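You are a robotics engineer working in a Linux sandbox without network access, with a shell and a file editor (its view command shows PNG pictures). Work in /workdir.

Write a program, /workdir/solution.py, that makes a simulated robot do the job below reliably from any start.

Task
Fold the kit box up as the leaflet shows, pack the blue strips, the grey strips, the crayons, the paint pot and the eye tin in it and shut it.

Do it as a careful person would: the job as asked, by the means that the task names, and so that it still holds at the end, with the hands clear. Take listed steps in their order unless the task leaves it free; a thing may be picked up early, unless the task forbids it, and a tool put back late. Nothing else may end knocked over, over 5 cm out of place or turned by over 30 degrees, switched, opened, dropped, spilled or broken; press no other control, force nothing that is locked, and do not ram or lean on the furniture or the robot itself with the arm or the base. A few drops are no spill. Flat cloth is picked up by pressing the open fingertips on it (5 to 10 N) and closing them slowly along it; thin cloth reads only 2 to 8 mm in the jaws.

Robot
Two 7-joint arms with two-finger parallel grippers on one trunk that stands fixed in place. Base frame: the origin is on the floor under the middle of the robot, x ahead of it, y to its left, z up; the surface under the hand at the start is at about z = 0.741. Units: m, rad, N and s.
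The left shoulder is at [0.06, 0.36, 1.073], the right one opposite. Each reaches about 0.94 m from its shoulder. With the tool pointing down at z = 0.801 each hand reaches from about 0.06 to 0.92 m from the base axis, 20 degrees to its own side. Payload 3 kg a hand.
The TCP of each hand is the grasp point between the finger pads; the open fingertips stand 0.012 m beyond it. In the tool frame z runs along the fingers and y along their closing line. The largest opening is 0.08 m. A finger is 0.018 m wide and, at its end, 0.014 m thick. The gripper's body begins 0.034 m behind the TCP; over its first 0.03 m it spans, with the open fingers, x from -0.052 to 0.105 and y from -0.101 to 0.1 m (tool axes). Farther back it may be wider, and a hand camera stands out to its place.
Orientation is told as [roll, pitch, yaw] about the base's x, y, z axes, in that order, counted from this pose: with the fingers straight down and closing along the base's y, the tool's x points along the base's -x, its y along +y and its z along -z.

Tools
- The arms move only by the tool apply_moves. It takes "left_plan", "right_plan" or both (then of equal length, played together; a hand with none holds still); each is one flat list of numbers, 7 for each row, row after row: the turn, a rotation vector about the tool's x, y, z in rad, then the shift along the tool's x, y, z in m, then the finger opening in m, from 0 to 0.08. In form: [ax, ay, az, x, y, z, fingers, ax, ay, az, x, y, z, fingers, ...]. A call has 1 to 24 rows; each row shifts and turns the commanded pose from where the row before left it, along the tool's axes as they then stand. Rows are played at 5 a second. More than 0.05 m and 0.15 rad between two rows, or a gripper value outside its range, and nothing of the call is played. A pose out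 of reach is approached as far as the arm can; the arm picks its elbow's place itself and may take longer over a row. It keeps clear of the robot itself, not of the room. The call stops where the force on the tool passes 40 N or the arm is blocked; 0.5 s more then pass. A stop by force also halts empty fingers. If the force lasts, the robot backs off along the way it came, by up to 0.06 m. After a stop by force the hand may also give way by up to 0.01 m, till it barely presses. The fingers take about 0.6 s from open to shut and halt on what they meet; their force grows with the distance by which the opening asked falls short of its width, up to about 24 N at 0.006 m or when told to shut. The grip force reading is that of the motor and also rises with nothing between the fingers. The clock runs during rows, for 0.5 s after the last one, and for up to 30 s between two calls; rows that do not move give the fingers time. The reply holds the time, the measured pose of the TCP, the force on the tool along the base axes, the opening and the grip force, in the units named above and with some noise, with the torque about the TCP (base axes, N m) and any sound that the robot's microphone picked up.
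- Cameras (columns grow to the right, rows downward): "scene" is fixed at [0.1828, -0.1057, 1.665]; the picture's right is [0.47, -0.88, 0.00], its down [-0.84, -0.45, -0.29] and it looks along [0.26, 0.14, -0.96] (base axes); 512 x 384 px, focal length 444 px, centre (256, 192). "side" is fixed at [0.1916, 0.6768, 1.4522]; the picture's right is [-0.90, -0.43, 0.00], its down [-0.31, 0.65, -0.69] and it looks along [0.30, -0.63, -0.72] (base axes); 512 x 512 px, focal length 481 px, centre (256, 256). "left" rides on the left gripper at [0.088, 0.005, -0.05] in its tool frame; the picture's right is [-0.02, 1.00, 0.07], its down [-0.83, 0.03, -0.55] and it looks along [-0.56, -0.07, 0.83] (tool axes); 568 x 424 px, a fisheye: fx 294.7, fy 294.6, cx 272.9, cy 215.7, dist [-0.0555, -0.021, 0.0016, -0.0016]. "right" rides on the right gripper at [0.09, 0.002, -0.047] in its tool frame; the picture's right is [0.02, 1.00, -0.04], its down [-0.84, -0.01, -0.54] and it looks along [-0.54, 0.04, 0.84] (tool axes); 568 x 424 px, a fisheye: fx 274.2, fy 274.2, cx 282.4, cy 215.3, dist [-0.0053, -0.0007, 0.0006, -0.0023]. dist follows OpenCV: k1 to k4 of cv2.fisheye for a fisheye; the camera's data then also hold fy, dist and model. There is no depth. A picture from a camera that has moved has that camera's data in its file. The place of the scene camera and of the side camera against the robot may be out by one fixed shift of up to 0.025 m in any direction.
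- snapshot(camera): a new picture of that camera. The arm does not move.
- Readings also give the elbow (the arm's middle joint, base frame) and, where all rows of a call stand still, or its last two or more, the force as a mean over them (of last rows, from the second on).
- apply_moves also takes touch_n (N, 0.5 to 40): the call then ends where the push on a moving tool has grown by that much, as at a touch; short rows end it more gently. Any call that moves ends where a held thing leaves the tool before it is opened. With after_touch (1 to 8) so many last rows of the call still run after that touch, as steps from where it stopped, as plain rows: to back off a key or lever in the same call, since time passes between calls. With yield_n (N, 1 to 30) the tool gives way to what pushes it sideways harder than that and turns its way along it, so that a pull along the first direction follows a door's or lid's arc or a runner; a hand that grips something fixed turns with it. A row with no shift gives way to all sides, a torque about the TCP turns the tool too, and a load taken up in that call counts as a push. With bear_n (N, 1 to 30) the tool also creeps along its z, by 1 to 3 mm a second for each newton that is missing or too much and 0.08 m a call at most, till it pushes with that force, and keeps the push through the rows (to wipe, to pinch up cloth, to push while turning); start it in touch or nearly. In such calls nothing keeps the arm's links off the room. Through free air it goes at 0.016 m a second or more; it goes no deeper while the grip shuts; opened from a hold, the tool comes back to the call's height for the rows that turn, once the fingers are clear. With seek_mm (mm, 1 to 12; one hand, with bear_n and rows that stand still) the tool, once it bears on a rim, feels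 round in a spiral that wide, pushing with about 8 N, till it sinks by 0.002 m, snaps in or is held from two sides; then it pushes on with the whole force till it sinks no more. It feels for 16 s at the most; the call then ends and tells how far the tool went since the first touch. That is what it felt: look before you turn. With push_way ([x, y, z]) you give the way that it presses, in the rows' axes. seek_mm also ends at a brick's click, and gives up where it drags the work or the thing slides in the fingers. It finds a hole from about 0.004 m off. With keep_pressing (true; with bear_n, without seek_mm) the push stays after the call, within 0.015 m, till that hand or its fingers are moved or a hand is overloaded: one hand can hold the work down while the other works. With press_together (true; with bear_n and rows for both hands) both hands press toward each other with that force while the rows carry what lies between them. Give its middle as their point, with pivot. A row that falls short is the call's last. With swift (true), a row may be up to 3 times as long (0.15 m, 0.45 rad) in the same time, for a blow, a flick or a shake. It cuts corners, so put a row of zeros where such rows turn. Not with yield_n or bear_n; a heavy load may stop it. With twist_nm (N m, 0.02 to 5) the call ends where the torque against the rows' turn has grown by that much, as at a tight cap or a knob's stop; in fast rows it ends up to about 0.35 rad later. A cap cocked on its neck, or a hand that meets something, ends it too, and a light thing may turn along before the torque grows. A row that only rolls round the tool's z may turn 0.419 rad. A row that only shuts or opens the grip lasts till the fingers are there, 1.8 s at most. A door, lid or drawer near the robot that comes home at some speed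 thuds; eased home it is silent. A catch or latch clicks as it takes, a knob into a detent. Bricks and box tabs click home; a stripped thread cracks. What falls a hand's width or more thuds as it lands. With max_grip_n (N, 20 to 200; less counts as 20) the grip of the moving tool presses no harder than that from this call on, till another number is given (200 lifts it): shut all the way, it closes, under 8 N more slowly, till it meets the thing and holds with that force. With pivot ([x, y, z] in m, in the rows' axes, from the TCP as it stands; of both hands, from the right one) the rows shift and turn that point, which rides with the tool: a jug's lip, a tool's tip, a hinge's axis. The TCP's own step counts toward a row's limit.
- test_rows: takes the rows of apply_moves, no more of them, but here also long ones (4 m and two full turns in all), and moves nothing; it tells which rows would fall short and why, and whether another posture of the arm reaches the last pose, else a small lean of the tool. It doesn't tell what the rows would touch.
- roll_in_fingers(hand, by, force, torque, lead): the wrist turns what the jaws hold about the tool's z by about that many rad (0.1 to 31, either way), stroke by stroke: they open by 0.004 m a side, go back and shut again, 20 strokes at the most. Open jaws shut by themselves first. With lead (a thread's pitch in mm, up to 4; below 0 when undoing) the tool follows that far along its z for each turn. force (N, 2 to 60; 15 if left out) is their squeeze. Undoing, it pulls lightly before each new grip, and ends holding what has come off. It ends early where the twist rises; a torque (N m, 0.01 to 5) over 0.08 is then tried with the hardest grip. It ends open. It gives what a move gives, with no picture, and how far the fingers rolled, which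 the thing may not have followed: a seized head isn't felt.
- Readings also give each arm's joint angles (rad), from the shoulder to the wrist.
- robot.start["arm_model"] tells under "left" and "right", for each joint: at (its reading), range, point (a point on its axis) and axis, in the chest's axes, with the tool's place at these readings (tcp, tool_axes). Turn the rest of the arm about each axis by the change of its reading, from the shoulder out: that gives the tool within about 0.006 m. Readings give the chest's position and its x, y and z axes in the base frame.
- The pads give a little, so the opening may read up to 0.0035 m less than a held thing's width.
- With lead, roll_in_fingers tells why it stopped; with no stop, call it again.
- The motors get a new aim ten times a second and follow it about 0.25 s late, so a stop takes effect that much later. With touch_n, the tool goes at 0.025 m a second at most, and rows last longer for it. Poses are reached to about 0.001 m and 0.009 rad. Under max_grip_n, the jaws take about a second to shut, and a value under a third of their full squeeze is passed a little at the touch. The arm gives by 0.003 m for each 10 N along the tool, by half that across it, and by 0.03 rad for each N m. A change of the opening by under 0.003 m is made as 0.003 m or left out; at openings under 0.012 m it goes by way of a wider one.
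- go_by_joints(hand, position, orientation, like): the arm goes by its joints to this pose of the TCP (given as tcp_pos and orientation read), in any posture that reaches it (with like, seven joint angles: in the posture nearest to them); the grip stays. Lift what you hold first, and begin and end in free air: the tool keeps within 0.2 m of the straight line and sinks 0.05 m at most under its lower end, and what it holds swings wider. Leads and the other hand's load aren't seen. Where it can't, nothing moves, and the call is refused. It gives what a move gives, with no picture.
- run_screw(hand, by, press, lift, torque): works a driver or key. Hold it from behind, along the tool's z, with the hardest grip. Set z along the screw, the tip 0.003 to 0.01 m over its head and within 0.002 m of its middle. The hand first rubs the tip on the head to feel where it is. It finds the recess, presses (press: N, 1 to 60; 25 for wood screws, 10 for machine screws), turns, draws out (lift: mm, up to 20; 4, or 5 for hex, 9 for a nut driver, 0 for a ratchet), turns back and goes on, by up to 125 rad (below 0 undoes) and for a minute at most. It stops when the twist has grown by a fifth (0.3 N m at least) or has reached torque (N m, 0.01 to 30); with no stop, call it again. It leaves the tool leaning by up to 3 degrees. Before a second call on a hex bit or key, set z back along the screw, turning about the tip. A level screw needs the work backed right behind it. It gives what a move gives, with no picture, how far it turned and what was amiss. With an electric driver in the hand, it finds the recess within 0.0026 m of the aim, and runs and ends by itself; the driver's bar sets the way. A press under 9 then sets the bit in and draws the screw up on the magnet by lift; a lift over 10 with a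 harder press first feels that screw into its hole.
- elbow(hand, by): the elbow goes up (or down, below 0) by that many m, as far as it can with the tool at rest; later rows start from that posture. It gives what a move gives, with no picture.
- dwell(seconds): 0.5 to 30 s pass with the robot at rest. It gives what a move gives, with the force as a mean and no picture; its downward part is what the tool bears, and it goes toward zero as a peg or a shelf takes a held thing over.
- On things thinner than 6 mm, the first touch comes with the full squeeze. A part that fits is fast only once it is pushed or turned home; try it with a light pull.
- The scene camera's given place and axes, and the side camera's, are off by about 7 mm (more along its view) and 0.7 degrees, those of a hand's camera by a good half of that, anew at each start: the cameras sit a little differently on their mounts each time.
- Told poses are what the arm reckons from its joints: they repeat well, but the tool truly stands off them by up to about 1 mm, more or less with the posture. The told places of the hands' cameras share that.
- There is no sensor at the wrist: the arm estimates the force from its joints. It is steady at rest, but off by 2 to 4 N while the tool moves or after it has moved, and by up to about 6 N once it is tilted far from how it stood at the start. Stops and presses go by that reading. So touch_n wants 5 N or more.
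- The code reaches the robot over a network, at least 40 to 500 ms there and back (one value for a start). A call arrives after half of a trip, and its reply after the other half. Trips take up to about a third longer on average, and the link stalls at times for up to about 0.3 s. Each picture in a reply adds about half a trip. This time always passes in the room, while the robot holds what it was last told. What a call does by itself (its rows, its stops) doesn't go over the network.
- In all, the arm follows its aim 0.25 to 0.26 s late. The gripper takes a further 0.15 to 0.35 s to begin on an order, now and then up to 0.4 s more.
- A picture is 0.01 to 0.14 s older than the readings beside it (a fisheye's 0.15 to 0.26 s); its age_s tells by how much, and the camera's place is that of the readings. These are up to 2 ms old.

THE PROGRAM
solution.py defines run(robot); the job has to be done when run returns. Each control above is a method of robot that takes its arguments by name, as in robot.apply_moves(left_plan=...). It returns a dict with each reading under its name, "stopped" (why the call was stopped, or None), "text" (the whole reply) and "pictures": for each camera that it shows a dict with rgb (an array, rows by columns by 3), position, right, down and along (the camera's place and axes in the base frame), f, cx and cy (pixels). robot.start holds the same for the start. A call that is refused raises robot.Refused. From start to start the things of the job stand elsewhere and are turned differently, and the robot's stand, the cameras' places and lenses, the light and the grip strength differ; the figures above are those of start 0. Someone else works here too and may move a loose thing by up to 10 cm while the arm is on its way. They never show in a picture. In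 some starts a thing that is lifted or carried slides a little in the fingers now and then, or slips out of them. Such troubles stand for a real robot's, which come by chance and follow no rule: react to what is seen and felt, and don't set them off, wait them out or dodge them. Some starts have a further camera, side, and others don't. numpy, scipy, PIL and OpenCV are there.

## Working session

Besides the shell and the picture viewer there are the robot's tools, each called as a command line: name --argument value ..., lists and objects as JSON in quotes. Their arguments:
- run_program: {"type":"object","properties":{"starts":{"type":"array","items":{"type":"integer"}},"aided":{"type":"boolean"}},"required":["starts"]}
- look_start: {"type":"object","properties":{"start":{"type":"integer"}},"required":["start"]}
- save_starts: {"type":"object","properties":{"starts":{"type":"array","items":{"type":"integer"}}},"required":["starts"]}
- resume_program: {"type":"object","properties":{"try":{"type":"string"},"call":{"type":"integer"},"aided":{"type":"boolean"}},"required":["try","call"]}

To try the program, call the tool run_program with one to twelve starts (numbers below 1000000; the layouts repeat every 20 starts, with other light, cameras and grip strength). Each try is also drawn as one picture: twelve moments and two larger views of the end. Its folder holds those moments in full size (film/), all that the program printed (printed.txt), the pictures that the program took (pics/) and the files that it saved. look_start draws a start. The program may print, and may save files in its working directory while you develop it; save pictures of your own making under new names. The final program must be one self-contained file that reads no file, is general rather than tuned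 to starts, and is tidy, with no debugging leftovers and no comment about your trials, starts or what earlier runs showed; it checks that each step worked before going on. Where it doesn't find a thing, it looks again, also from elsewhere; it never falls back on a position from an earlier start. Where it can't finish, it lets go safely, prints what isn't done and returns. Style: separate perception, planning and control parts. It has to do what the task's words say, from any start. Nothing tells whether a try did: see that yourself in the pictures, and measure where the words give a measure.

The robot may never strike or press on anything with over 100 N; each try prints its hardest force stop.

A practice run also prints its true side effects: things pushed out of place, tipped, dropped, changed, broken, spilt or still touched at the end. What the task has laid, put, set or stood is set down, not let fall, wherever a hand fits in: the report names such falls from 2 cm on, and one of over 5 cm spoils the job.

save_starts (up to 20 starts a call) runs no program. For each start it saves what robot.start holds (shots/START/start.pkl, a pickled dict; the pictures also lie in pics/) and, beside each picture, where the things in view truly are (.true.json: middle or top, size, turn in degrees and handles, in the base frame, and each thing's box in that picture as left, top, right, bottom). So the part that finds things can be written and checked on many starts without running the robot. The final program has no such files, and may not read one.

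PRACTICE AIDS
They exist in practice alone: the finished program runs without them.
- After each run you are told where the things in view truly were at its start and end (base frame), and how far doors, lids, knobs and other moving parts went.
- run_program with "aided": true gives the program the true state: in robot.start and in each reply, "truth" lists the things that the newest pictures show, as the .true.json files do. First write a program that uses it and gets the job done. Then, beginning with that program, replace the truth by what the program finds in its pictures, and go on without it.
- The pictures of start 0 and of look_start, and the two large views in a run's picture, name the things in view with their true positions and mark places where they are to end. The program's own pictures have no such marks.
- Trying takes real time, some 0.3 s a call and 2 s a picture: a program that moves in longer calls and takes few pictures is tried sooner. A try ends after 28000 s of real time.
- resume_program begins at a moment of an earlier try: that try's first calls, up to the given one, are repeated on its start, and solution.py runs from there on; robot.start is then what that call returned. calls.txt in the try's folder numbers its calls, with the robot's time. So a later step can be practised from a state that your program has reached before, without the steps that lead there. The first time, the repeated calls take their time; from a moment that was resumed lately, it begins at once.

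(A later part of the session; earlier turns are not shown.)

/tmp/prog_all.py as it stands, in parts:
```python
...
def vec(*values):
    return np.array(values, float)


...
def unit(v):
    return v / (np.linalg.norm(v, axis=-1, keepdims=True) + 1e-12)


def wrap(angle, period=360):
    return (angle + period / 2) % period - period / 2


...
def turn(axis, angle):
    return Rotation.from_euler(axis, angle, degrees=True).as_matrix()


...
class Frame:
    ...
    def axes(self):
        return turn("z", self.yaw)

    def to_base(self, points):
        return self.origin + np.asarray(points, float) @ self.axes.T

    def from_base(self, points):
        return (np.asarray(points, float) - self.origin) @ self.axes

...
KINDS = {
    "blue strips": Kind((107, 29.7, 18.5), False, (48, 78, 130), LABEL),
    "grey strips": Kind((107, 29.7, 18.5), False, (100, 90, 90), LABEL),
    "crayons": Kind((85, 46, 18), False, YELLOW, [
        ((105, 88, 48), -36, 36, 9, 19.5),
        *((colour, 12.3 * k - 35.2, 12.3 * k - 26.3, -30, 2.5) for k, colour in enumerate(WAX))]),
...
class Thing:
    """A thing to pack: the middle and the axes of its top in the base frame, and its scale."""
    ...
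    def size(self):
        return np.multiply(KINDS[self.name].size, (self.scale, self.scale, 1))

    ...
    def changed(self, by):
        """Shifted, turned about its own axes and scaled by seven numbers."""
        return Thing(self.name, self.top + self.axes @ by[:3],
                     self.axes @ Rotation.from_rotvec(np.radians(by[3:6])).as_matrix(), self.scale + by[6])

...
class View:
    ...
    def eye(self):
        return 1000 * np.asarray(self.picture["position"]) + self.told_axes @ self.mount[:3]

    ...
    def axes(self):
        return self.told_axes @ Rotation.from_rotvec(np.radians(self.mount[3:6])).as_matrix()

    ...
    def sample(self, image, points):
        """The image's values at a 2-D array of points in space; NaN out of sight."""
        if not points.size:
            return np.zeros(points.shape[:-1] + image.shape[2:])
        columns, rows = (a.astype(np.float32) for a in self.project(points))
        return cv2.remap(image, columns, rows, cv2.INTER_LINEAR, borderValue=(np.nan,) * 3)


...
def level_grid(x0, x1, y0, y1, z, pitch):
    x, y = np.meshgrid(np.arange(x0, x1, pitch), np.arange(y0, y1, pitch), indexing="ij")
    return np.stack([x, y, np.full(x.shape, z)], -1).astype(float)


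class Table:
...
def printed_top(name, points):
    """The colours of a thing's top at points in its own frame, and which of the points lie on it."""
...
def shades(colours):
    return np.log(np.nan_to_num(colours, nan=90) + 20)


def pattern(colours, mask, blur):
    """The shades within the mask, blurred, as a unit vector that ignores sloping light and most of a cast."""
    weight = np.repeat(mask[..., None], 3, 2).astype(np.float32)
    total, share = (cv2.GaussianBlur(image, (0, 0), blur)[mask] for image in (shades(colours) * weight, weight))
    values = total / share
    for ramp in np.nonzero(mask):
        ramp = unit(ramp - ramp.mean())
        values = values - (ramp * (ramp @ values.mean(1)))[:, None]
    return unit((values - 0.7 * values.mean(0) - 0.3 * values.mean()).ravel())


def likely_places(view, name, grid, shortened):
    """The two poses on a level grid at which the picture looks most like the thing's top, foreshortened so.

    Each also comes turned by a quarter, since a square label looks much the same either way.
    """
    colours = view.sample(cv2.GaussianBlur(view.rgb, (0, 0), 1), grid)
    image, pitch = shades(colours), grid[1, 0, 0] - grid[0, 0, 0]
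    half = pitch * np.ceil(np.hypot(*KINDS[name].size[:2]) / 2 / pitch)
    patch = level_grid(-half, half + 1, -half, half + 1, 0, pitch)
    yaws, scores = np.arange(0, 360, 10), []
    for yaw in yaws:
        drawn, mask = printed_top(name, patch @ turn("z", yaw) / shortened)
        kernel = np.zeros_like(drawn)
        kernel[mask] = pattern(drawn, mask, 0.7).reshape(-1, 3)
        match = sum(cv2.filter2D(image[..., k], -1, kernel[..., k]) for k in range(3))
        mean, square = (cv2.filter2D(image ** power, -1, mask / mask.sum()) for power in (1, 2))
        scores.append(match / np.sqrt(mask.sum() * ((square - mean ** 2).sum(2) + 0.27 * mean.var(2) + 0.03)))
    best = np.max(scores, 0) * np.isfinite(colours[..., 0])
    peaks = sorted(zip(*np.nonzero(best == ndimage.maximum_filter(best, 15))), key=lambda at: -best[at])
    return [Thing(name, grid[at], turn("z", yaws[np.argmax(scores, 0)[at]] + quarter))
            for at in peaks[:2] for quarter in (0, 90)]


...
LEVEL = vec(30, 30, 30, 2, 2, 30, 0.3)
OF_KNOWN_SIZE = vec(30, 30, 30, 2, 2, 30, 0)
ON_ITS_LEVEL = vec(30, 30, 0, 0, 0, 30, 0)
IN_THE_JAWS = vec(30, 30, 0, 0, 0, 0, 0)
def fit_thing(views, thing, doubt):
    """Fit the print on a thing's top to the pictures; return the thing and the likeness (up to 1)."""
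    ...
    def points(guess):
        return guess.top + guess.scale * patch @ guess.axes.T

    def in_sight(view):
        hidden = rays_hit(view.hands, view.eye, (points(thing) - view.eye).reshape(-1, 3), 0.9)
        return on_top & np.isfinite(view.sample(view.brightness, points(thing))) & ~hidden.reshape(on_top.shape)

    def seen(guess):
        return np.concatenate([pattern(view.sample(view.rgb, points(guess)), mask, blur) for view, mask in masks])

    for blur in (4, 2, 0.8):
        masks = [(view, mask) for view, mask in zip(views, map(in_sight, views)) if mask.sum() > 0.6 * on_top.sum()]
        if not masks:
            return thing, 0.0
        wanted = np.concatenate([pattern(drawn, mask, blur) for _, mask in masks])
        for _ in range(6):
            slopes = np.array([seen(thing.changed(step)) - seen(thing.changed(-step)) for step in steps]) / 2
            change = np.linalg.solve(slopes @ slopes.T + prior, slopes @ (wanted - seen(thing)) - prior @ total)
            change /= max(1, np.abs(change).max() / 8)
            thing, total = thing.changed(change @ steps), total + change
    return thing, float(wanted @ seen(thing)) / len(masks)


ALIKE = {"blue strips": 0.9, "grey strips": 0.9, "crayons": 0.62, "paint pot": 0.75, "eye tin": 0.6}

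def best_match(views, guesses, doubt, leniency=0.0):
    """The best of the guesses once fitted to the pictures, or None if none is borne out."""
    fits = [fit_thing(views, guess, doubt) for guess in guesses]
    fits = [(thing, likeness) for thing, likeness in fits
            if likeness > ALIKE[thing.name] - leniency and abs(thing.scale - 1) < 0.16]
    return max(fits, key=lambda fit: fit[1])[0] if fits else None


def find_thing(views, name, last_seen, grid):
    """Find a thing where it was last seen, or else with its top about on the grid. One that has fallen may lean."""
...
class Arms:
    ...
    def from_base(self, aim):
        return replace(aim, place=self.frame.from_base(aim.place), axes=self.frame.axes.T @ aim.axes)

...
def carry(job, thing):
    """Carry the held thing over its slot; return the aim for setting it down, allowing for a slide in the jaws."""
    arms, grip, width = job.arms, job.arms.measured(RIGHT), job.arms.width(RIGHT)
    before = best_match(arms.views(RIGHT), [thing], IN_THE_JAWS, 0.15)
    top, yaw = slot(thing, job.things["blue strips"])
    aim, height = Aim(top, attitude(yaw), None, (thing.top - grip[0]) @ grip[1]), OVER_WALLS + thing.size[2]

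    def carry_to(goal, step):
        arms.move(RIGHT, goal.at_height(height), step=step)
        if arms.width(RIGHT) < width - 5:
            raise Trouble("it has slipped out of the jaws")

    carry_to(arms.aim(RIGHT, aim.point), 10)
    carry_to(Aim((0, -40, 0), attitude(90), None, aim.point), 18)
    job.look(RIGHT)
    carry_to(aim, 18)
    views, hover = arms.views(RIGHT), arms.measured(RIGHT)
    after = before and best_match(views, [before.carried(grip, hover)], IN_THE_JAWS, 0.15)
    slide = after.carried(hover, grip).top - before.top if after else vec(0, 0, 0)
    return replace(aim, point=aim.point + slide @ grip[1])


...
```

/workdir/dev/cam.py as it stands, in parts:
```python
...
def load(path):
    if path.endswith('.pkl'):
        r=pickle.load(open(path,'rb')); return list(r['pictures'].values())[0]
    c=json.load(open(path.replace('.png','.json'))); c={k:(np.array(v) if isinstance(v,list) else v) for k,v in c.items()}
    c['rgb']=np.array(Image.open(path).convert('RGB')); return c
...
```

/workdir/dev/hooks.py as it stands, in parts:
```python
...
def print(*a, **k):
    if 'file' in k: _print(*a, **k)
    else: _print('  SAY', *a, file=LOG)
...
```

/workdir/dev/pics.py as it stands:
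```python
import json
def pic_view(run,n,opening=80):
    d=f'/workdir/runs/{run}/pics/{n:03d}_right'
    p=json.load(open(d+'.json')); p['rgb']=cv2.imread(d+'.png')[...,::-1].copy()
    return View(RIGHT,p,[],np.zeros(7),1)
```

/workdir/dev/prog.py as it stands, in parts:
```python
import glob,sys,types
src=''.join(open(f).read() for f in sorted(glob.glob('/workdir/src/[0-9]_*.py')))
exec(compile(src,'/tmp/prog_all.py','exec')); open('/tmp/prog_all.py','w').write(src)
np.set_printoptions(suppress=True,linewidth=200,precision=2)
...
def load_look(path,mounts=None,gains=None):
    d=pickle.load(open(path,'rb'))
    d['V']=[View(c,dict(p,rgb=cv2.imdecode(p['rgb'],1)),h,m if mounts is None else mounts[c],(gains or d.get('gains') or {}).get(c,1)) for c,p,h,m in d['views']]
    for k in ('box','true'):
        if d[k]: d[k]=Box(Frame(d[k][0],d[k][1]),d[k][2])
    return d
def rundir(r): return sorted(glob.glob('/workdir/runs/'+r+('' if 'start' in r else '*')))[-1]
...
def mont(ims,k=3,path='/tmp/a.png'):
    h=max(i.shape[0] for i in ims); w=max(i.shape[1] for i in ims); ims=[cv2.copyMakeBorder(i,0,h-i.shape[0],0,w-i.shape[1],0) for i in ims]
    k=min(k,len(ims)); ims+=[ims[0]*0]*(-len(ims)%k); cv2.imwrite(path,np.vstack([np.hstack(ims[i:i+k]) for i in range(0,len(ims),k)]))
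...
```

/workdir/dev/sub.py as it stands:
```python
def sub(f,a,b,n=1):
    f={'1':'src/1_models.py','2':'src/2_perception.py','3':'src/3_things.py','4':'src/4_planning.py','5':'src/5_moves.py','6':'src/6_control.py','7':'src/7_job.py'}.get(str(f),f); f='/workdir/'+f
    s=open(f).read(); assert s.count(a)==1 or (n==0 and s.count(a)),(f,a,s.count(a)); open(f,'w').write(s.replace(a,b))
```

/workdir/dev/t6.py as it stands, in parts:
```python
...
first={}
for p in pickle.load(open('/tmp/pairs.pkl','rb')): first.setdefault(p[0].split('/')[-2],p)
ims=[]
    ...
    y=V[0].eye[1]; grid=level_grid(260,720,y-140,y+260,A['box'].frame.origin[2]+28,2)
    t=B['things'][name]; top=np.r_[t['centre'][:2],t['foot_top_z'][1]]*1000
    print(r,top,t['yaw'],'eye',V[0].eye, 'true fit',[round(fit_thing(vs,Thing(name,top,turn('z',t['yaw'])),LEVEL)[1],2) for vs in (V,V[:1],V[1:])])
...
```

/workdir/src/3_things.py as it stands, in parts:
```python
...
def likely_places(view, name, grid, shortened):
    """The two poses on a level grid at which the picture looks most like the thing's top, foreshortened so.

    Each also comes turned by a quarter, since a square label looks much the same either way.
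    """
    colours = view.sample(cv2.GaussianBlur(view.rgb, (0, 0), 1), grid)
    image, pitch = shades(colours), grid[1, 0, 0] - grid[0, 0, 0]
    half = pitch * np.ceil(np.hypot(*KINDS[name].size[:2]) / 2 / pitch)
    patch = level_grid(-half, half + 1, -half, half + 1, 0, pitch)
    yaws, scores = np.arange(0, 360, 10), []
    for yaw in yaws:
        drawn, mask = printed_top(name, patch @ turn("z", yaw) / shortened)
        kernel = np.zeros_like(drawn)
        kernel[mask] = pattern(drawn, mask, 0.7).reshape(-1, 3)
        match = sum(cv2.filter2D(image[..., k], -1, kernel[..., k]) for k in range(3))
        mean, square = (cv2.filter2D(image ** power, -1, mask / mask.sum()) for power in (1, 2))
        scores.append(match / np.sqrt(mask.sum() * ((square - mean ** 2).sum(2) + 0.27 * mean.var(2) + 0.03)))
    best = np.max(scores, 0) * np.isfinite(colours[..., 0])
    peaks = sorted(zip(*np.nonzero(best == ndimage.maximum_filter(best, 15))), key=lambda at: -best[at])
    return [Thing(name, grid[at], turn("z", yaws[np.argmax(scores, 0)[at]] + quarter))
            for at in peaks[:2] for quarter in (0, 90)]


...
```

View /tmp/a.png

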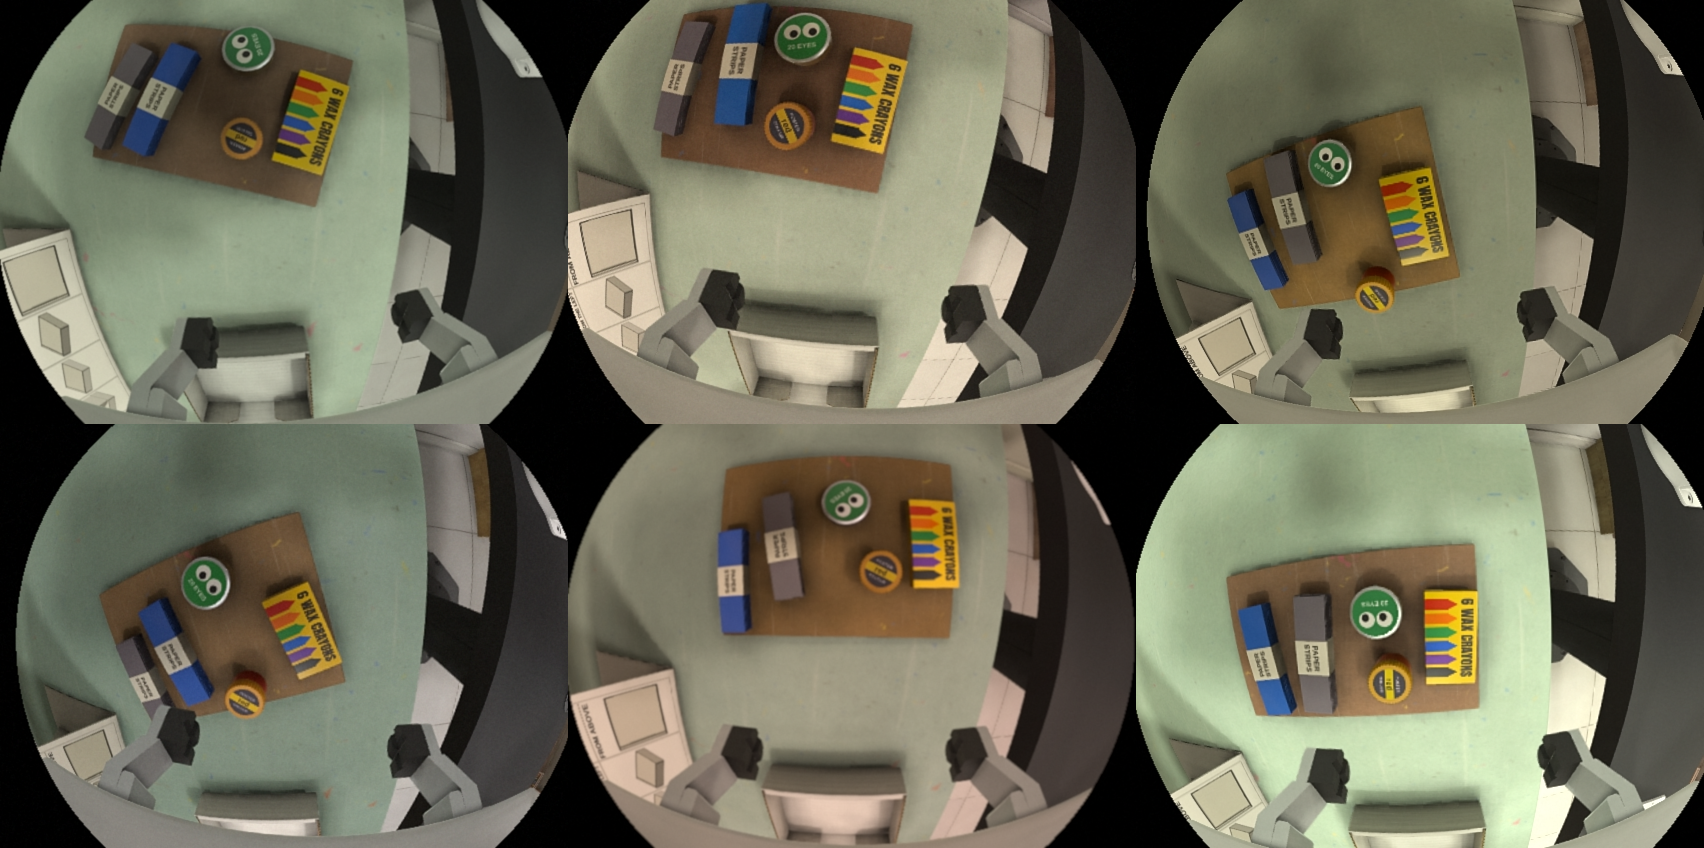

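```bash
cd /workdir/dev && python3 - <<'E'
exec(open('sub.py').read())
sub(3,'''    yaws, scores = np.arange(0, 360, 10), []
''','''    yaws, scores, correlate = np.arange(0, 360, 10), [], partial(cv2.filter2D, borderType=cv2.BORDER_REPLICATE)
''')
sub(3,'sum(cv2.filter2D(image[..., k], -1,','sum(correlate(image[..., k], -1,')
sub(3,'(cv2.filter2D(image ** power, -1,','(correlate(image ** power, -1,')
E
cat > t7.py <<'E'
import glob
src=''.join(open(f).read() for f in sorted(glob.glob('/workdir/src/[0-9]_*.py')))
exec(open('prog.py').read().replace("exec(compile(src,","src=src.replace('peaks[:2]','peaks[:8]').replace('peaks[:3]','peaks[:8]'); exec(compile(src,"))
from multiprocessing import Pool
import collections
cv2.setNumThreads(1)
first={}
for p in pickle.load(open('/tmp/pairs.pkl','rb')): first.setdefault(p[0].split('/')[-2].split('_')[1],p)
def one(p):
    A,B=map(load_look,p); V=A['V']+B['V']; out=[]
    for y0,y1 in ((-330,70),(-297,103)):
      grid=level_grid(260,720,y0,y1,A['box'].frame.origin[2]+28,2)
      for name in KINDS:
        t=B['things'].get(name)
        top=np.r_[t['centre'][:2],t['foot_top_z'][1]]*1000
        if np.linalg.norm((top-A['box'].frame.origin)[:2])<100: continue
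        rk=[next((i//2 for i,c in enumerate(likely_places(v,name,grid,(1,1,1))) if np.linalg.norm((c.top-top)[:2])<14 and (KINDS[name].round or abs(wrap(c.yaw-t['yaw'],180))<20)),9) for v in V]
        out.append((name,y0,tuple(sorted(rk))))
    return out
R=sum(Pool(2).map(one,list(first.values()),1),[])
for name in KINDS:
    for y0 in (-330,-297): print(name,y0,collections.Counter(x[2] for x in R if x[:2]==(name,y0)))
E
time OMP_NUM_THREADS=1 python3 - < t7.py
```

```text
blue strips -330 Counter({(0, 0): 48})
blue strips -297 Counter({(0, 0): 48})
grey strips -330 Counter({(0, 0): 29, (0, 1): 12, (0, 2): 3, (1, 1): 2, (0, 9): 1, (1, 9): 1})
grey strips -297 Counter({(0, 0): 27, (0, 1): 15, (1, 1): 2, (0, 9): 1, (1, 2): 1, (1, 9): 1, (0, 2): 1})
crayons -330 Counter({(0, 0): 25, (0, 9): 15, (0, 1): 3, (3, 9): 1, (0, 4): 1, (0, 7): 1, (0, 2): 1, (0, 5): 1})
crayons -297 Counter({(0, 0): 25, (0, 9): 15, (0, 1): 4, (9, 9): 1, (0, 7): 1, (0, 2): 1, (0, 5): 1})
paint pot -330 Counter({(0, 0): 39, (1, 1): 5, (0, 1): 3, (0, 9): 1})
paint pot -297 Counter({(0, 0): 39, (1, 1): 5, (0, 1): 3, (0, 9): 1})
eye tin -330 Counter({(0, 0): 48})
eye tin -297 Counter({(0, 0): 48})
real	5m43.832s
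user	10m50.474s
sys	0m22.300s
```

```bash
cd /workdir && python3 - <<'E'
import glob,re,collections,numpy as np,pickle
D=collections.defaultdict(list); S=collections.defaultdict(collections.Counter)
for f in glob.glob('runs/07[0-8]*/log.txt'):
    who={}; step=None; seen=collections.defaultdict(set); best={}
    for ln in open(f):
        m=re.match(r'== \d+ pack the (.*) call',ln)
        if m: step=m[1]
        m=re.match(r'  THING#(\d+) (\w+ strips|crayons|paint pot|eye tin) ((?:-?\d\.\d\d ?)+)(.*)',ln)
        if m and m[2]==step:
            n=int(m[1])
            if n not in who:
                try: who[n]=pickle.load(open(f[:-7]+f'look{n:03d}.pkl','rb'))['who'].split('<')[0]
                except Exception: who[n]='?'
            best.setdefault((who[n],m[2],n),max(map(float,m[3].split())))
            if who[n]=='locate': seen[step].add(n)
    for (w,nm,n),l in best.items(): D[w,nm].append(l)
    for k,v in seen.items(): S[k][len(v)]+=1
for k,v in sorted(D.items()):
    if 'strips' not in k[1] and k[0] not in('carry','look'): print(k,len(v),sorted(v)[:16])
print(dict(S))
E
```

```text
('inspect', 'crayons') 44 [0.53, 0.54, 0.55, 0.56, 0.57, 0.58, 0.59, 0.59, 0.6, 0.61, 0.62, 0.62, 0.62, 0.63, 0.64, 0.64]
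('inspect', 'eye tin') 42 [0.79, 0.85, 0.85, 0.86, 0.86, 0.87, 0.87, 0.87, 0.87, 0.88, 0.88, 0.88, 0.88, 0.89, 0.89, 0.89]
('inspect', 'paint pot') 43 [0.86, 0.87, 0.87, 0.87, 0.87, 0.88, 0.88, 0.88, 0.88, 0.88, 0.89, 0.89, 0.89, 0.89, 0.89, 0.89]
('locate', 'crayons') 75 [0.0, 0.0, 0.0, 0.0, 0.29, 0.29, 0.29, 0.29, 0.3, 0.3, 0.3, 0.3, 0.3, 0.31, 0.31, 0.31]
('locate', 'eye tin') 48 [0.12, 0.9, 0.91, 0.91, 0.91, 0.91, 0.91, 0.91, 0.91, 0.91, 0.92, 0.92, 0.92, 0.92, 0.92, 0.92]
('locate', 'paint pot') 49 [0.37, 0.37, 0.39, 0.4, 0.81, 0.84, 0.85, 0.85, 0.85, 0.86, 0.87, 0.87, 0.87, 0.87, 0.88, 0.88]
('pick', 'crayons') 51 [0.54, 0.54, 0.56, 0.56, 0.57, 0.57, 0.58, 0.58, 0.58, 0.58, 0.58, 0.58, 0.59, 0.59, 0.6, 0.6]
('pick', 'eye tin') 48 [0.1, 0.72, 0.72, 0.73, 0.79, 0.8, 0.8, 0.8, 0.81, 0.81, 0.82, 0.82, 0.82, 0.83, 0.84, 0.85]
('pick', 'paint pot') 49 [0.0, 0.36, 0.39, 0.81, 0.82, 0.82, 0.83, 0.83, 0.84, 0.84, 0.84, 0.84, 0.85, 0.85, 0.86, 0.86]
{'blue strips': Counter({1: 41, 2: 4}), 'grey strips': Counter({1: 38, 2: 5, 3: 2}), 'crayons': Counter({1: 43, 2: 1, 5: 1, 25: 1}), 'paint pot': Counter({1: 39, 2: 5}), 'eye tin': Counter({1: 41, 2: 1, 5: 1})}
```

```bash
cd /workdir/dev && cat > t8.py <<'E'
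exec(open('prog.py').read())
import re
C=[]
for f in sorted(glob.glob('/workdir/runs/07[0-8]*/log.txt')):
    step=None; done=set()
    for ln in open(f):
        m=re.match(r'== \d+ pack the (.*) call',ln)
        if m: step=m[1]
        m=re.match(r'  THING#(\d+) (\w+ strips|crayons|paint pot|eye tin) ((?:-?\d\.\d\d ?)+)(.*)',ln)
        if m and m[2]==step and int(m[1]) not in done:
            n=int(m[1]); done.add(n); p=f[:-7]+f'look{n:03d}.pkl'
            try: w=pickle.load(open(p,'rb'))['who'].split('<')[0]
            except Exception: continue
            C.append((w,m[2],max(map(float,m[3].split())),p,bool(m[4].strip())))
pickle.dump(C,open('/tmp/cases.pkl','wb'))
ims=[]
for w in ('pick','inspect'):
    for c in sorted([c for c in C if c[:2]==(w,'crayons')],key=lambda c:c[2])[:6]:
        L=load_look(c[3]); v=L['V'][-1]; t=L['things']['crayons']
        th=Thing('crayons',np.r_[t['centre'][:2],t['foot_top_z'][1]]*1000,turn('z',t['yaw']),t['size'][0]*1000/85)
        f,l=fit_thing([v],th,OF_KNOWN_SIZE); print(c[0],c[2],c[3][14:],round(l,2),f.top-th.top)
        patch=level_grid(-50,50,-30,30,0,.4)
        ims.append(np.nan_to_num(v.sample(v.rgb,f.top+f.scale*patch@f.axes.T))[...,::-1].astype(np.uint8))
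    ims.append(printed_top('crayons',patch)[0][...,::-1].astype(np.uint8))
mont(ims,7)
E
python3 - < t8.py
```

```text
pick 0.54 070_start19/look529.pkl 0.55 [ 1.   -0.68  0.98]
pick 0.54 078_start118/look515.pkl 0.54 [-1.2  -0.47  0.58]
pick 0.56 071_start28/look459.pkl 0.56 [ 0.34 -1.03  0.79]
pick 0.56 078_start110/look522.pkl 0.56 [ 0.03 -1.54  0.87]
pick 0.57 077_start106/look516.pkl 0.57 [-0.83  1.62 -0.3 ]
pick 0.57 078_start100/look536.pkl 0.57 [0.36 0.2  1.04]
inspect 0.53 070_start35/look461.pkl 0.53 [0.02 0.09 0.3 ]
inspect 0.54 073_start30/look533.pkl 0.54 [ 0.14 -1.49  1.49]
inspect 0.55 076_start30/look504.pkl 0.55 [ 0.01 -0.23  0.94]
inspect 0.56 078_start115/look539.pkl 0.56 [-0.58  0.12 -0.49]
inspect 0.57 077_start109/look536.pkl 0.57 [ 0.41 -0.79  0.41]
inspect 0.58 072_start34/look464.pkl 0.58 [-0.43  0.25 -1.63]
```

View /tmp/a.png

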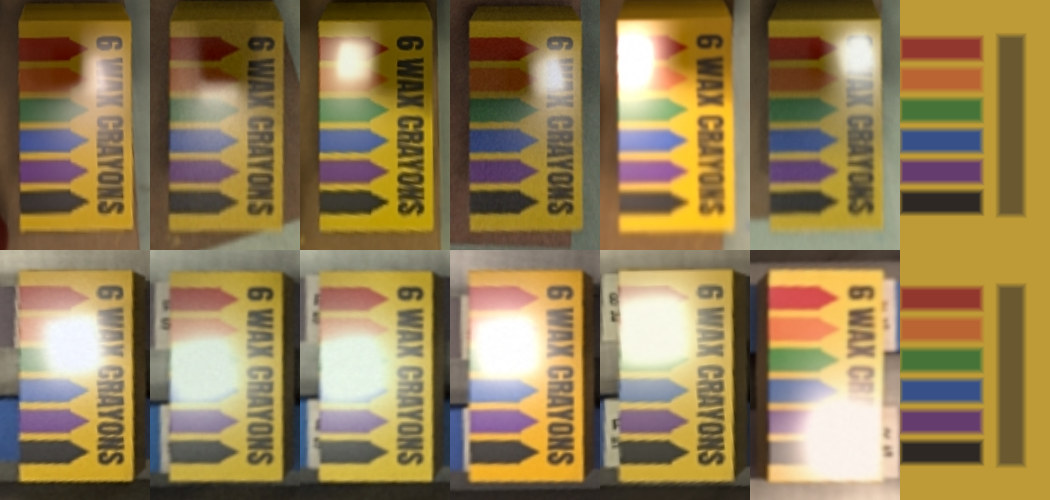

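```bash
cd /workdir/dev && cat > t9.py <<'E'
exec(open('prog.py').read())
from multiprocessing import Pool
cv2.setNumThreads(1)
C=pickle.load(open('/tmp/cases.pkl','rb'))
def mk(lum=0,wide=0,hp=0):
    def pattern(colours, mask, blur):
        weight = np.repeat(mask[..., None], 3, 2).astype(np.float32)
        def sm(b):
            total, share = (cv2.GaussianBlur(image, (0, 0), b)[mask] for image in (shades(colours) * weight, weight))
            return total / share
        values=sm(blur)
        if wide:
            m=values.mean(0); values=values-hp*(sm(wide)-m)
        for ramp in np.nonzero(mask):
            ramp = unit(ramp - ramp.mean())
            values = values - (ramp * (ramp @ values.mean(1)))[:, None]
        values=values - 0.7 * values.mean(0) - 0.3 * values.mean()
        return unit((values-lum*values.mean(1,keepdims=True)).ravel())
    return pattern
VAR={'now':mk(),'lum.5':mk(.5),'lum.75':mk(.75),'hp6':mk(0,6,.8),'hp6l':mk(.5,6,.8)}
def one(c):
    global pattern
    L=load_look(c[3]); v=L['V'][-1]; t=L['things'][c[1]]
    th=Thing(c[1],np.r_[t['centre'][:2],t['foot_top_z'][1]]*1000,turn('z',t['yaw']),t['size'][0]*1000/KINDS[c[1]].size[0])
    out=[]
    for k,pattern in VAR.items():
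        f,l=fit_thing([v],th.changed([2,-2,0,0,0,2,0]),ON_ITS_LEVEL)
        false=[fit_thing([v],th.changed(b),ON_ITS_LEVEL) for b in ([0,0,0,0,0,90,0],[25,0,0,0,0,0,0],[0,40,0,0,0,0,0],[-50,-30,0,0,0,0,0])]
        out.append((l,np.linalg.norm((f.top-th.top)[:2]),max([x for g,x in false if np.linalg.norm(g.top-f.top)>4 or abs(wrap(g.yaw-f.yaw))>10]+[0])))
    return out
for name in ('crayons',):
  for w in ('pick','inspect','locate'):
    R=np.array(Pool(2).map(one,[c for c in C if c[:2]==(w,name) and c[4] and 'start34' not in c[3]]))
    for i,k in enumerate(VAR): print(name,w,k,'true',np.percentile(R[:,i,0],[0,10,50]),'err',np.percentile(R[:,i,1],[50,100]),'false',np.percentile(R[:,i,2],[50,90,100]))
E
time OMP_NUM_THREADS=1 python3 - < t9.py
```

```text
crayons pick now true [0.53 0.57 0.62] err [0.75 6.05] false [0.25 0.31 0.38]
crayons pick lum.5 true [0.64 0.69 0.75] err [0.7  1.73] false [0.36 0.42 0.69]
crayons pick lum.75 true [0.67 0.75 0.82] err [0.69 1.74] false [0.43 0.49 0.57]
crayons pick hp6 true [0.65 0.7  0.76] err [0.76 1.79] false [0.39 0.43 0.5 ]
crayons pick hp6l true [0.74 0.78 0.82] err [0.71 1.74] false [0.43 0.47 0.6 ]
crayons inspect now true [0.53 0.57 0.65] err [0.6  1.81] false [0.28 0.32 0.38]
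crayons inspect lum.5 true [0.57 0.59 0.64] err [0.66 1.91] false [0.28 0.38 0.43]
crayons inspect lum.75 true [0.56 0.6  0.64] err [0.69 2.03] false [0.34 0.4  0.47]
crayons inspect hp6 true [0.7  0.73 0.8 ] err [0.6  1.71] false [0.39 0.42 0.44]
crayons inspect hp6l true [0.72 0.77 0.82] err [0.61 1.7 ] false [0.43 0.46 0.48]
crayons locate now true [0.6  0.71 0.83] err [0.69 2.04] false [0.38 0.42 0.43]
crayons locate lum.5 true [0.67 0.75 0.85] err [0.7  2.19] false [0.47 0.5  0.52]
crayons locate lum.75 true [0.69 0.76 0.86] err [0.68 2.35] false [0.5  0.55 0.71]
crayons locate hp6 true [0.67 0.78 0.87] err [0.67 1.98] false [0.37 0.4  0.44]
crayons locate hp6l true [0.75 0.82 0.9 ] err [0.71 2.17] false [0.39 0.44 0.46]
real	4m57.268s
user	8m41.045s
sys	0m0.555s
```

```bash
cd /workdir/dev && python3 - <<'E'
s=open('t9.py').read()
s=s.replace("VAR={'now':mk(),'lum.5':mk(.5),'lum.75':mk(.75),'hp6':mk(0,6,.8),'hp6l':mk(.5,6,.8)}","VAR={'now':mk(),'hp6':mk(0,6,.8),'hp6.6':mk(0,6,.6)}")
s=s.replace("for name in ('crayons',):","for name in ('grey strips','blue strips','paint pot','eye tin'):").replace("('pick','inspect','locate')","('pick','locate','carry')")
s=s.replace("and c[4] and 'start34' not in c[3]]","and (c[4] or w=='carry') and 'start34' not in c[3]][::2]").replace("[50,90,100]))","[50,90,100]),flush=True)")
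s=s.replace("        out.append((l,","        if 'strips' in c[1]: false.append((th.changed([9,0,0,0,0,0,0]),fit_thing([v],replace(th,name='blue strips' if 'grey' in c[1] else 'grey strips'),ON_ITS_LEVEL)[1]))\n        out.append((l,")
open('t10.py','w').write(s)
E
time OMP_NUM_THREADS=1 python3 - < t10.py
```

```text
grey strips pick now true [0.89 0.91 0.93] err [0.76 1.97] false [0.78 0.82 0.85]
grey strips pick hp6 true [0.84 0.85 0.87] err [0.69 1.92] false [0.65 0.75 0.75]
grey strips pick hp6.6 true [0.86 0.87 0.89] err [0.68 1.93] false [0.7  0.77 0.78]
grey strips locate now true [0.96 0.96 0.97] err [0.48 1.13] false [0.82 0.86 0.87]
grey strips locate hp6 true [0.88 0.88 0.9 ] err [0.5  1.13] false [0.72 0.77 0.78]
grey strips locate hp6.6 true [0.92 0.92 0.93] err [0.49 1.11] false [0.75 0.81 0.81]
grey strips carry now true [0.   0.11 0.5 ] err [ 2.17 15.87] false [0.47 0.57 0.59]
grey strips carry hp6 true [0.5  0.57 0.67] err [1.27 3.03] false [0.46 0.5  0.55]
grey strips carry hp6.6 true [0.3  0.44 0.61] err [1.24 3.21] false [0.44 0.51 0.52]
blue strips pick now true [0.9  0.92 0.95] err [0.62 2.02] false [0.83 0.86 0.88]
blue strips pick hp6 true [0.86 0.88 0.9 ] err [0.66 1.77] false [0.69 0.74 0.77]
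blue strips pick hp6.6 true [0.88 0.9  0.91] err [0.66 1.82] false [0.75 0.78 0.81]
blue strips locate now true [0.96 0.97 0.97] err [0.66 1.2 ] false [0.82 0.86 0.89]
blue strips locate hp6 true [0.91 0.92 0.93] err [0.63 1.18] false [0.7  0.76 0.79]
blue strips locate hp6.6 true [0.93 0.94 0.95] err [0.63 1.18] false [0.75 0.8  0.83]
blue strips carry now true [0.   0.48 0.68] err [1.28 3.88] false [0.53 0.76 0.86]
blue strips carry hp6 true [0.   0.69 0.77] err [1.08 3.61] false [0.51 0.69 0.71]
blue strips carry hp6.6 true [0.   0.63 0.74] err [1.12 3.66] false [0.48 0.72 0.77]
paint pot pick now true [0.81 0.82 0.87] err [0.64 1.62] false [0.43 0.87 0.88]
paint pot pick hp6 true [0.83 0.85 0.87] err [0.7  1.69] false [0.43 0.47 0.48]
paint pot pick hp6.6 true [0.83 0.84 0.87] err [0.69 1.67] false [0.42 0.47 0.56]
paint pot locate now true [0.84 0.87 0.89] err [0.6  1.26] false [0.41 0.49 0.8 ]
paint pot locate hp6 true [0.83 0.86 0.88] err [0.58 1.24] false [0.43 0.47 0.49]
paint pot locate hp6.6 true [0.83 0.87 0.88] err [0.58 1.24] false [0.43 0.45 0.46]
paint pot carry now true [0.72 0.73 0.79] err [1.14 2.93] false [0.38 0.7  0.83]
paint pot carry hp6 true [0.74 0.76 0.8 ] err [1.1  2.89] false [0.38 0.5  0.54]
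paint pot carry hp6.6 true [0.73 0.75 0.8 ] err [1.12 2.89] false [0.38 0.49 0.57]
eye tin pick now true [0.67 0.77 0.84] err [0.9 3.3] false [0.35 0.38 0.44]
eye tin pick hp6 true [0.74 0.81 0.86] err [0.91 3.27] false [0.39 0.42 0.44]
eye tin pick hp6.6 true [0.72 0.8  0.86] err [0.91 3.27] false [0.38 0.41 0.44]
eye tin locate now true [0.86 0.88 0.91] err [0.54 1.21] false [0.39 0.43 0.44]
eye tin locate hp6 true [0.88 0.89 0.92] err [0.54 1.21] false [0.42 0.45 0.46]
eye tin locate hp6.6 true [0.88 0.89 0.92] err [0.54 1.21] false [0.42 0.45 0.45]
eye tin carry now true [0.33 0.6  0.75] err [1.22 4.32] false [0.38 0.43 0.48]
eye tin carry hp6 true [0.62 0.7  0.81] err [1.09 4.6 ] false [0.42 0.48 0.53]
eye tin carry hp6.6 true [0.6  0.67 0.8 ] err [1.1  4.52] false [0.42 0.47 0.52]
real	4m4.135s
user	7m40.658s
sys	0m0.986s
```

```bash
cd /workdir/dev && python3 - <<'E'
exec(open('sub.py').read())
sub(3,'''    """The shades within the mask, blurred, as a unit vector that ignores sloping light and most of a cast."""
    weight = np.repeat(mask[..., None], 3, 2).astype(np.float32)
    total, share = (cv2.GaussianBlur(image, (0, 0), blur)[mask] for image in (shades(colours) * weight, weight))
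    values = total / share
''','''    """The shades within the mask, blurred, as a unit vector that ignores most of a cast, a shadow or a gleam."""
    weighted = np.dstack([shades(colours) * mask[..., None], mask]).astype(np.float32)
    fine, broad = (sums[:, :3] / sums[:, 3:] for sums in
                   (cv2.GaussianBlur(weighted, (0, 0), sigma)[mask] for sigma in (blur, 4 + 2.5 * blur)))
    values = fine - 0.8 * (broad - fine.mean(0))
''')
sub(3,'ALIKE = {"blue strips": 0.9, "grey strips": 0.9, "crayons": 0.62, "paint pot": 0.75, "eye tin": 0.6}','ALIKE = {"blue strips": 0.85, "grey strips": 0.83, "crayons": 0.67, "paint pot": 0.73, "eye tin": 0.66}')
sub(7,'[thing], IN_THE_JAWS, 0.15)','[thing], IN_THE_JAWS, 0.22)')
sub(7,'hover)], IN_THE_JAWS, 0.15)','hover)], IN_THE_JAWS, 0.22)')
E
python3 - <<'E'
exec(open('prog.py').read()); exec(open('pics.py').read())
import time
R='079_start208'
for ns in ((470,473),(511,514),(524,527)):
    V=[pic_view(R,n) for n in ns]
    for yaw in (95,5):
        t0=time.time(); t,l=fit_thing(V,Thing('grey strips',vec(556,-108,766),turn('z',yaw)),LEVEL); print(ns,yaw,t.top,round(t.yaw),round(t.scale,2),round(l,3),round(time.time()-t0,2))
E
sed -i 's/for y0,y1 in ((-330,70),(-297,103)):/for y0,y1 in ((-330,70),):/; s/for y0 in (-330,-297)/for y0 in (-330,)/' t7.py; time OMP_NUM_THREADS=1 python3 - < t7.py
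```

```text
(470, 473) 95 [ 555.93 -105.08  759.89] 95 1.06 0.899 0.46
(470, 473) 5 [ 555.81 -106.66  760.16] 2 1.03 0.673 0.44
(511, 514) 95 [ 555.76 -105.27  760.31] 95 1.05 0.892 0.44
(511, 514) 5 [ 555.69 -105.19  760.12] 4 1.04 0.781 0.45
(524, 527) 95 [ 556.9  -105.54  760.9 ] 94 1.04 0.598 0.45
(524, 527) 5 [557.25 -99.65 757.73] 2 1.02 0.519 0.46
blue strips -330 Counter({(0, 0): 48})
grey strips -330 Counter({(0, 0): 35, (0, 1): 11, (1, 1): 2})
crayons -330 Counter({(0, 0): 21, (0, 9): 16, (0, 1): 3, (0, 2): 3, (9, 9): 1, (1, 9): 1, (1, 3): 1, (0, 7): 1, (0, 4): 1})
paint pot -330 Counter({(0, 0): 38, (1, 1): 5, (0, 1): 4, (0, 9): 1})
eye tin -330 Counter({(0, 0): 48})
real	2m44.715s
user	5m13.997s
sys	0m10.338s
```

```bash
cd /workdir/dev && python3 - <<'E'
exec(open('sub.py').read())
sub(3,'''    half = pitch * np.ceil(''','''    image -= 0.8 * (cv2.GaussianBlur(image, (0, 0), 4) - cv2.GaussianBlur(image, (0, 0), 14))
    half = pitch * np.ceil(''')
E
time OMP_NUM_THREADS=1 python3 - < t7.py
```

```text
blue strips -330 Counter({(0, 0): 48})
grey strips -330 Counter({(0, 0): 32, (0, 1): 8, (1, 1): 7, (1, 2): 1})
crayons -330 Counter({(0, 0): 28, (0, 9): 10, (0, 1): 3, (9, 9): 1, (0, 6): 1, (2, 9): 1, (1, 9): 1, (0, 5): 1, (0, 4): 1, (0, 3): 1})
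paint pot -330 Counter({(0, 0): 41, (0, 1): 4, (1, 1): 2, (0, 9): 1})
eye tin -330 Counter({(0, 0): 48})
real	2m47.483s
user	5m19.535s
sys	0m10.612s
```

```bash
cd /workdir/dev && python3 - <<'E'
exec(open('sub.py').read())
sub(3,'''    image -= 0.8 * (cv2.GaussianBlur(image, (0, 0), 4) - cv2.GaussianBlur(image, (0, 0), 14))
''','')
sub(3,'peaks[:2]','peaks[:3]'); sub(3,'The two poses on','The three poses on')
E
OMP_NUM_THREADS=1 python3 - < t5.py > /tmp/t5.out 2>&1; cat /tmp/t5.out
```

```text
Still running in the background as job /tmp/bash_jobs.1000/a6fa3c1314b1 (pid 15138).
```

```bash
cd /workdir && grep -h -E "THING.*tilt(1[0-9]|[2-9][0-9])" runs/07*/log.txt -H | cut -c1-170 | head -20; grep -E "THING.* crayons|SAY" runs/071_start34/log.txt | head -14 | cut -c1-150
```

```text
runs/072_start34/log.txt:  THING#439 crayons 0.90 0.38 0.48 0.34 0.90 0.32 0.30 0.34 [ -72.5 -276.7   37. ] y-85 tilt36 err[ -0.5   5.1 -26.1] -1 L-1.0
runs/072_start34/log.txt:  THING#442 crayons 0.59 [ -71.8 -272.5   34.1] y-84 tilt36 err[  0.2   9.3 -29.1] 0 L-1.0
  SAY crease the lid's flaps: the box has moved
  THING#368 crayons 0.93 0.39 0.93 0.40 [-103.2 -372.1   24.6] y-72 tilt0 err[-0.4 -0.4 -0.6] -0 L-0.6
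  THING#403 crayons 0.93 [-102.8 -372.4   24.7] y-72 tilt1 err[-0.4 -0.6 -0.4] -0 L-0.6
  THING#434 crayons 0.87 [-103.1 -372.5   24.6] y-72 tilt1 err[-0.5 -0.7 -0.6] -0 L-0.8
  THING#437 crayons 0.80 [-103.3 -371.9   24.6] y-72 tilt1 err[-0.7 -0.1 -0.6] -0 L-0.8
  THING#442 crayons 0.74 [-103.3 -371.6   24.6] y-72 tilt1 err[-0.7  0.2 -0.6] -0 L-0.8
  SAY pack the crayons: the crayons has slipped out of the jaws
  THING#452 crayons 0.31 
  THING#452 crayons 0.33 0.33 0.33 0.34 
  THING#458 crayons 0.31 
  THING#458 crayons 0.32 0.34 0.33 0.39 
  THING#464 crayons 0.00 
  THING#464 crayons 0.00 0.25 0.30 0.24 
  THING#470 crayons 0.30 
```

```bash
cd /workdir/dev && while [ ! -f /tmp/bash_jobs.1000/a6fa3c1314b1/rc ]; do sleep 5; done; cat /tmp/t5.out; OMP_NUM_THREADS=1 python3 - <<'E'
exec(open('prog.py').read())
import time
_f=fit_thing
def fit_thing(*a):
    r=_f(*a); print(round(r[1],2),end=' '); return r
for r,ns,nclose in (('072_start34',(436,439),442),('071_start34',(449,452),None)):
    A,B=(load_look(rundir(r)+f'/look{n}.pkl') for n in ns); V=A['V']+B['V']; y=V[0].eye[1]+7
    grid=level_grid(260,720,y-180,y+220,A['box'].frame.origin[2]+28,2)
    last=Thing('crayons',A['box'].frame.to_base((-103,-372,24.6)),turn('z',-72)); t0=time.time()
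    t=find_thing(V,'crayons',last,grid); print('\n',r,t and (A['box'].frame.from_base(t.top),t.yaw,np.degrees(np.arccos(t.axes[2,2]))),time.time()-t0)
    if nclose:
        x=best_match(load_look(rundir(r)+f'/look{nclose}.pkl')['V'],[t],ON_ITS_LEVEL,.15); print(x and x.top-t.top)
E
```

```text
(470, 473) (array([ 555.93, -105.08,  759.87]), np.float64(94.57789121791956)) 7.048471689224243
(511, 514) (array([ 555.76, -105.26,  760.3 ]), np.float64(94.53615431235512)) 6.831319808959961
(524, 527) None 6.7437074184417725
blue strips 48 [0.64 0.84 0.33] [1.2  2.91 0.89] []
grey strips 48 [0.61 0.79 0.3 ] [2.2  2.72 0.84] []
crayons 47 [0.71 0.74 0.31] [1.76 2.83 0.75] ['053_start11']
paint pot 48 [0.52 0.49 0.  ] [1.47 1.61 0.  ] []
eye tin 48 [0.65 0.5  0.  ] [1.4  1.78 0.  ] []
0.38 0.39 0.37 0.39 0.38 0.38 0.37 0.39 0.38 0.38 0.38 0.38 0.36 0.42 0.25 0.39 0.38 0.38 0.37 0.39 0.37 0.4 0.39 0.51 0.36 0.39 0.39 0.42 0.32 0.38 0.39 0.39 0.37 0.38 0.37 0.39 0.37 
 072_start34 None 23.08804702758789Traceback (most recent call last):
  File "<stdin>", line 12, in <module>
  File "/tmp/prog_all.py", line 656, in best_match
    fits = [fit_thing(views, guess, doubt) for guess in guesses]
            ~~~~~~~~~^^^^^^^^^^^^^^^^^^^^^
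  File "<stdin>", line 5, in fit_thing
  File "/tmp/prog_all.py", line 622, in fit_thing
    length, width, _ = np.ceil(np.divide(KINDS[thing.name].size, 2))
                                               ^^^^^^^^^^
AttributeError: 'NoneType' object has no attribute 'name'
```

```bash
cd /workdir/dev && python3 - <<'E'
exec(open('sub.py').read())
sub(3,'''def pattern(colours, mask, blur):
    """The shades within the mask, blurred, as a unit vector that ignores most of a cast, a shadow or a gleam."""
''','''def pattern(colours, mask, blur, flatten=0.0):
    """The shades within the mask, blurred, as a unit vector that ignores sloping light and most of a cast.

    Broad patches such as shadows and gleams are damped by the share `flatten`.
    """
''')
sub(3,'(blur, 4 + 2.5 * blur)','(blur, 6)')
sub(3,'fine - 0.8 * (broad','fine - flatten * (broad')
sub(3,'''        return np.concatenate([pattern(view.sample(view.rgb, points(guess)), mask, blur) for view, mask in masks])
''','''        return np.concatenate([pattern(view.sample(view.rgb, points(guess)), mask, blur, flatten)
                               for view, mask in masks])
''')
sub(3,'for blur in (4, 2, 0.8):','for blur, flatten in ((4, 0), (2, 0.4), (0.8, 0.8)):')
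sub(3,'pattern(drawn, mask, blur) for','pattern(drawn, mask, blur, flatten) for')
E
cat > t11.py <<'E'
exec(open('prog.py').read())
import time
_f=fit_thing
def fit_thing(*a):
    r=_f(*a); print(round(r[1],2),end=' '); return r
for r,ns,nclose in (('072_start34',(436,439),442),('071_start34',(449,452),None)):
    A,B=(load_look(rundir(r)+f'/look{n}.pkl') for n in ns); V=A['V']+B['V']; y=V[0].eye[1]+7
    grid=level_grid(260,720,y-180,y+220,A['box'].frame.origin[2]+28,2)
    last=Thing('crayons',A['box'].frame.to_base((-103,-372,24.6)),turn('z',-72)); t0=time.time()
    t=find_thing(V,'crayons',last,grid); print('\n',r,t and (A['box'].frame.from_base(t.top),t.yaw,np.degrees(np.arccos(t.axes[2,2]))),time.time()-t0)
    if nclose and t:
        x=best_match(load_look(rundir(r)+f'/look{nclose}.pkl')['V'],[t],ON_ITS_LEVEL,.15); print(x and x.top-t.top)
first={}
for p in pickle.load(open('/tmp/pairs.pkl','rb')): first.setdefault(p[0].split('/')[-2],p)
A,B=map(load_look,first['053_start11']); mont([v.rgb[...,::-1].astype(np.uint8) for v in A['V']+B['V']],2)
E
OMP_NUM_THREADS=1 python3 - < t11.py
```

```text
0.37 0.39 0.37 0.37 0.37 0.37 0.38 0.4 0.38 0.39 0.39 0.38 0.33 0.88 0.28 0.4 0.4 0.37 0.37 0.48 0.33 0.4 0.41 0.45 0.37 0.88 0.3 0.36 0.36 0.39 0.39 0.38 0.39 0.37 0.36 0.39 0.33 
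 072_start34 (array([ -72.42, -276.6 ,   36.88]), np.float64(-84.65717653347323), np.float64(35.39612588846858)) 23.367498636245728
0.58 [ 0.5   5.44 -3.81]
0.37 0.39 0.37 0.39 0.38 0.37 0.37 0.4 0.39 0.39 0.39 0.38 0.36 0.88 0.28 0.39 0.4 0.37 0.38 0.49 0.32 0.46 0.37 0.39 0.39 0.88 0.28 0.4 0.38 0.39 0.38 0.39 0.39 0.39 0.33 0.37 0.36 
 071_start34 (array([ -72.92, -276.79,   37.05]), np.float64(-84.6761303379671), np.float64(35.33878817497783)) 23.521411895751953
```

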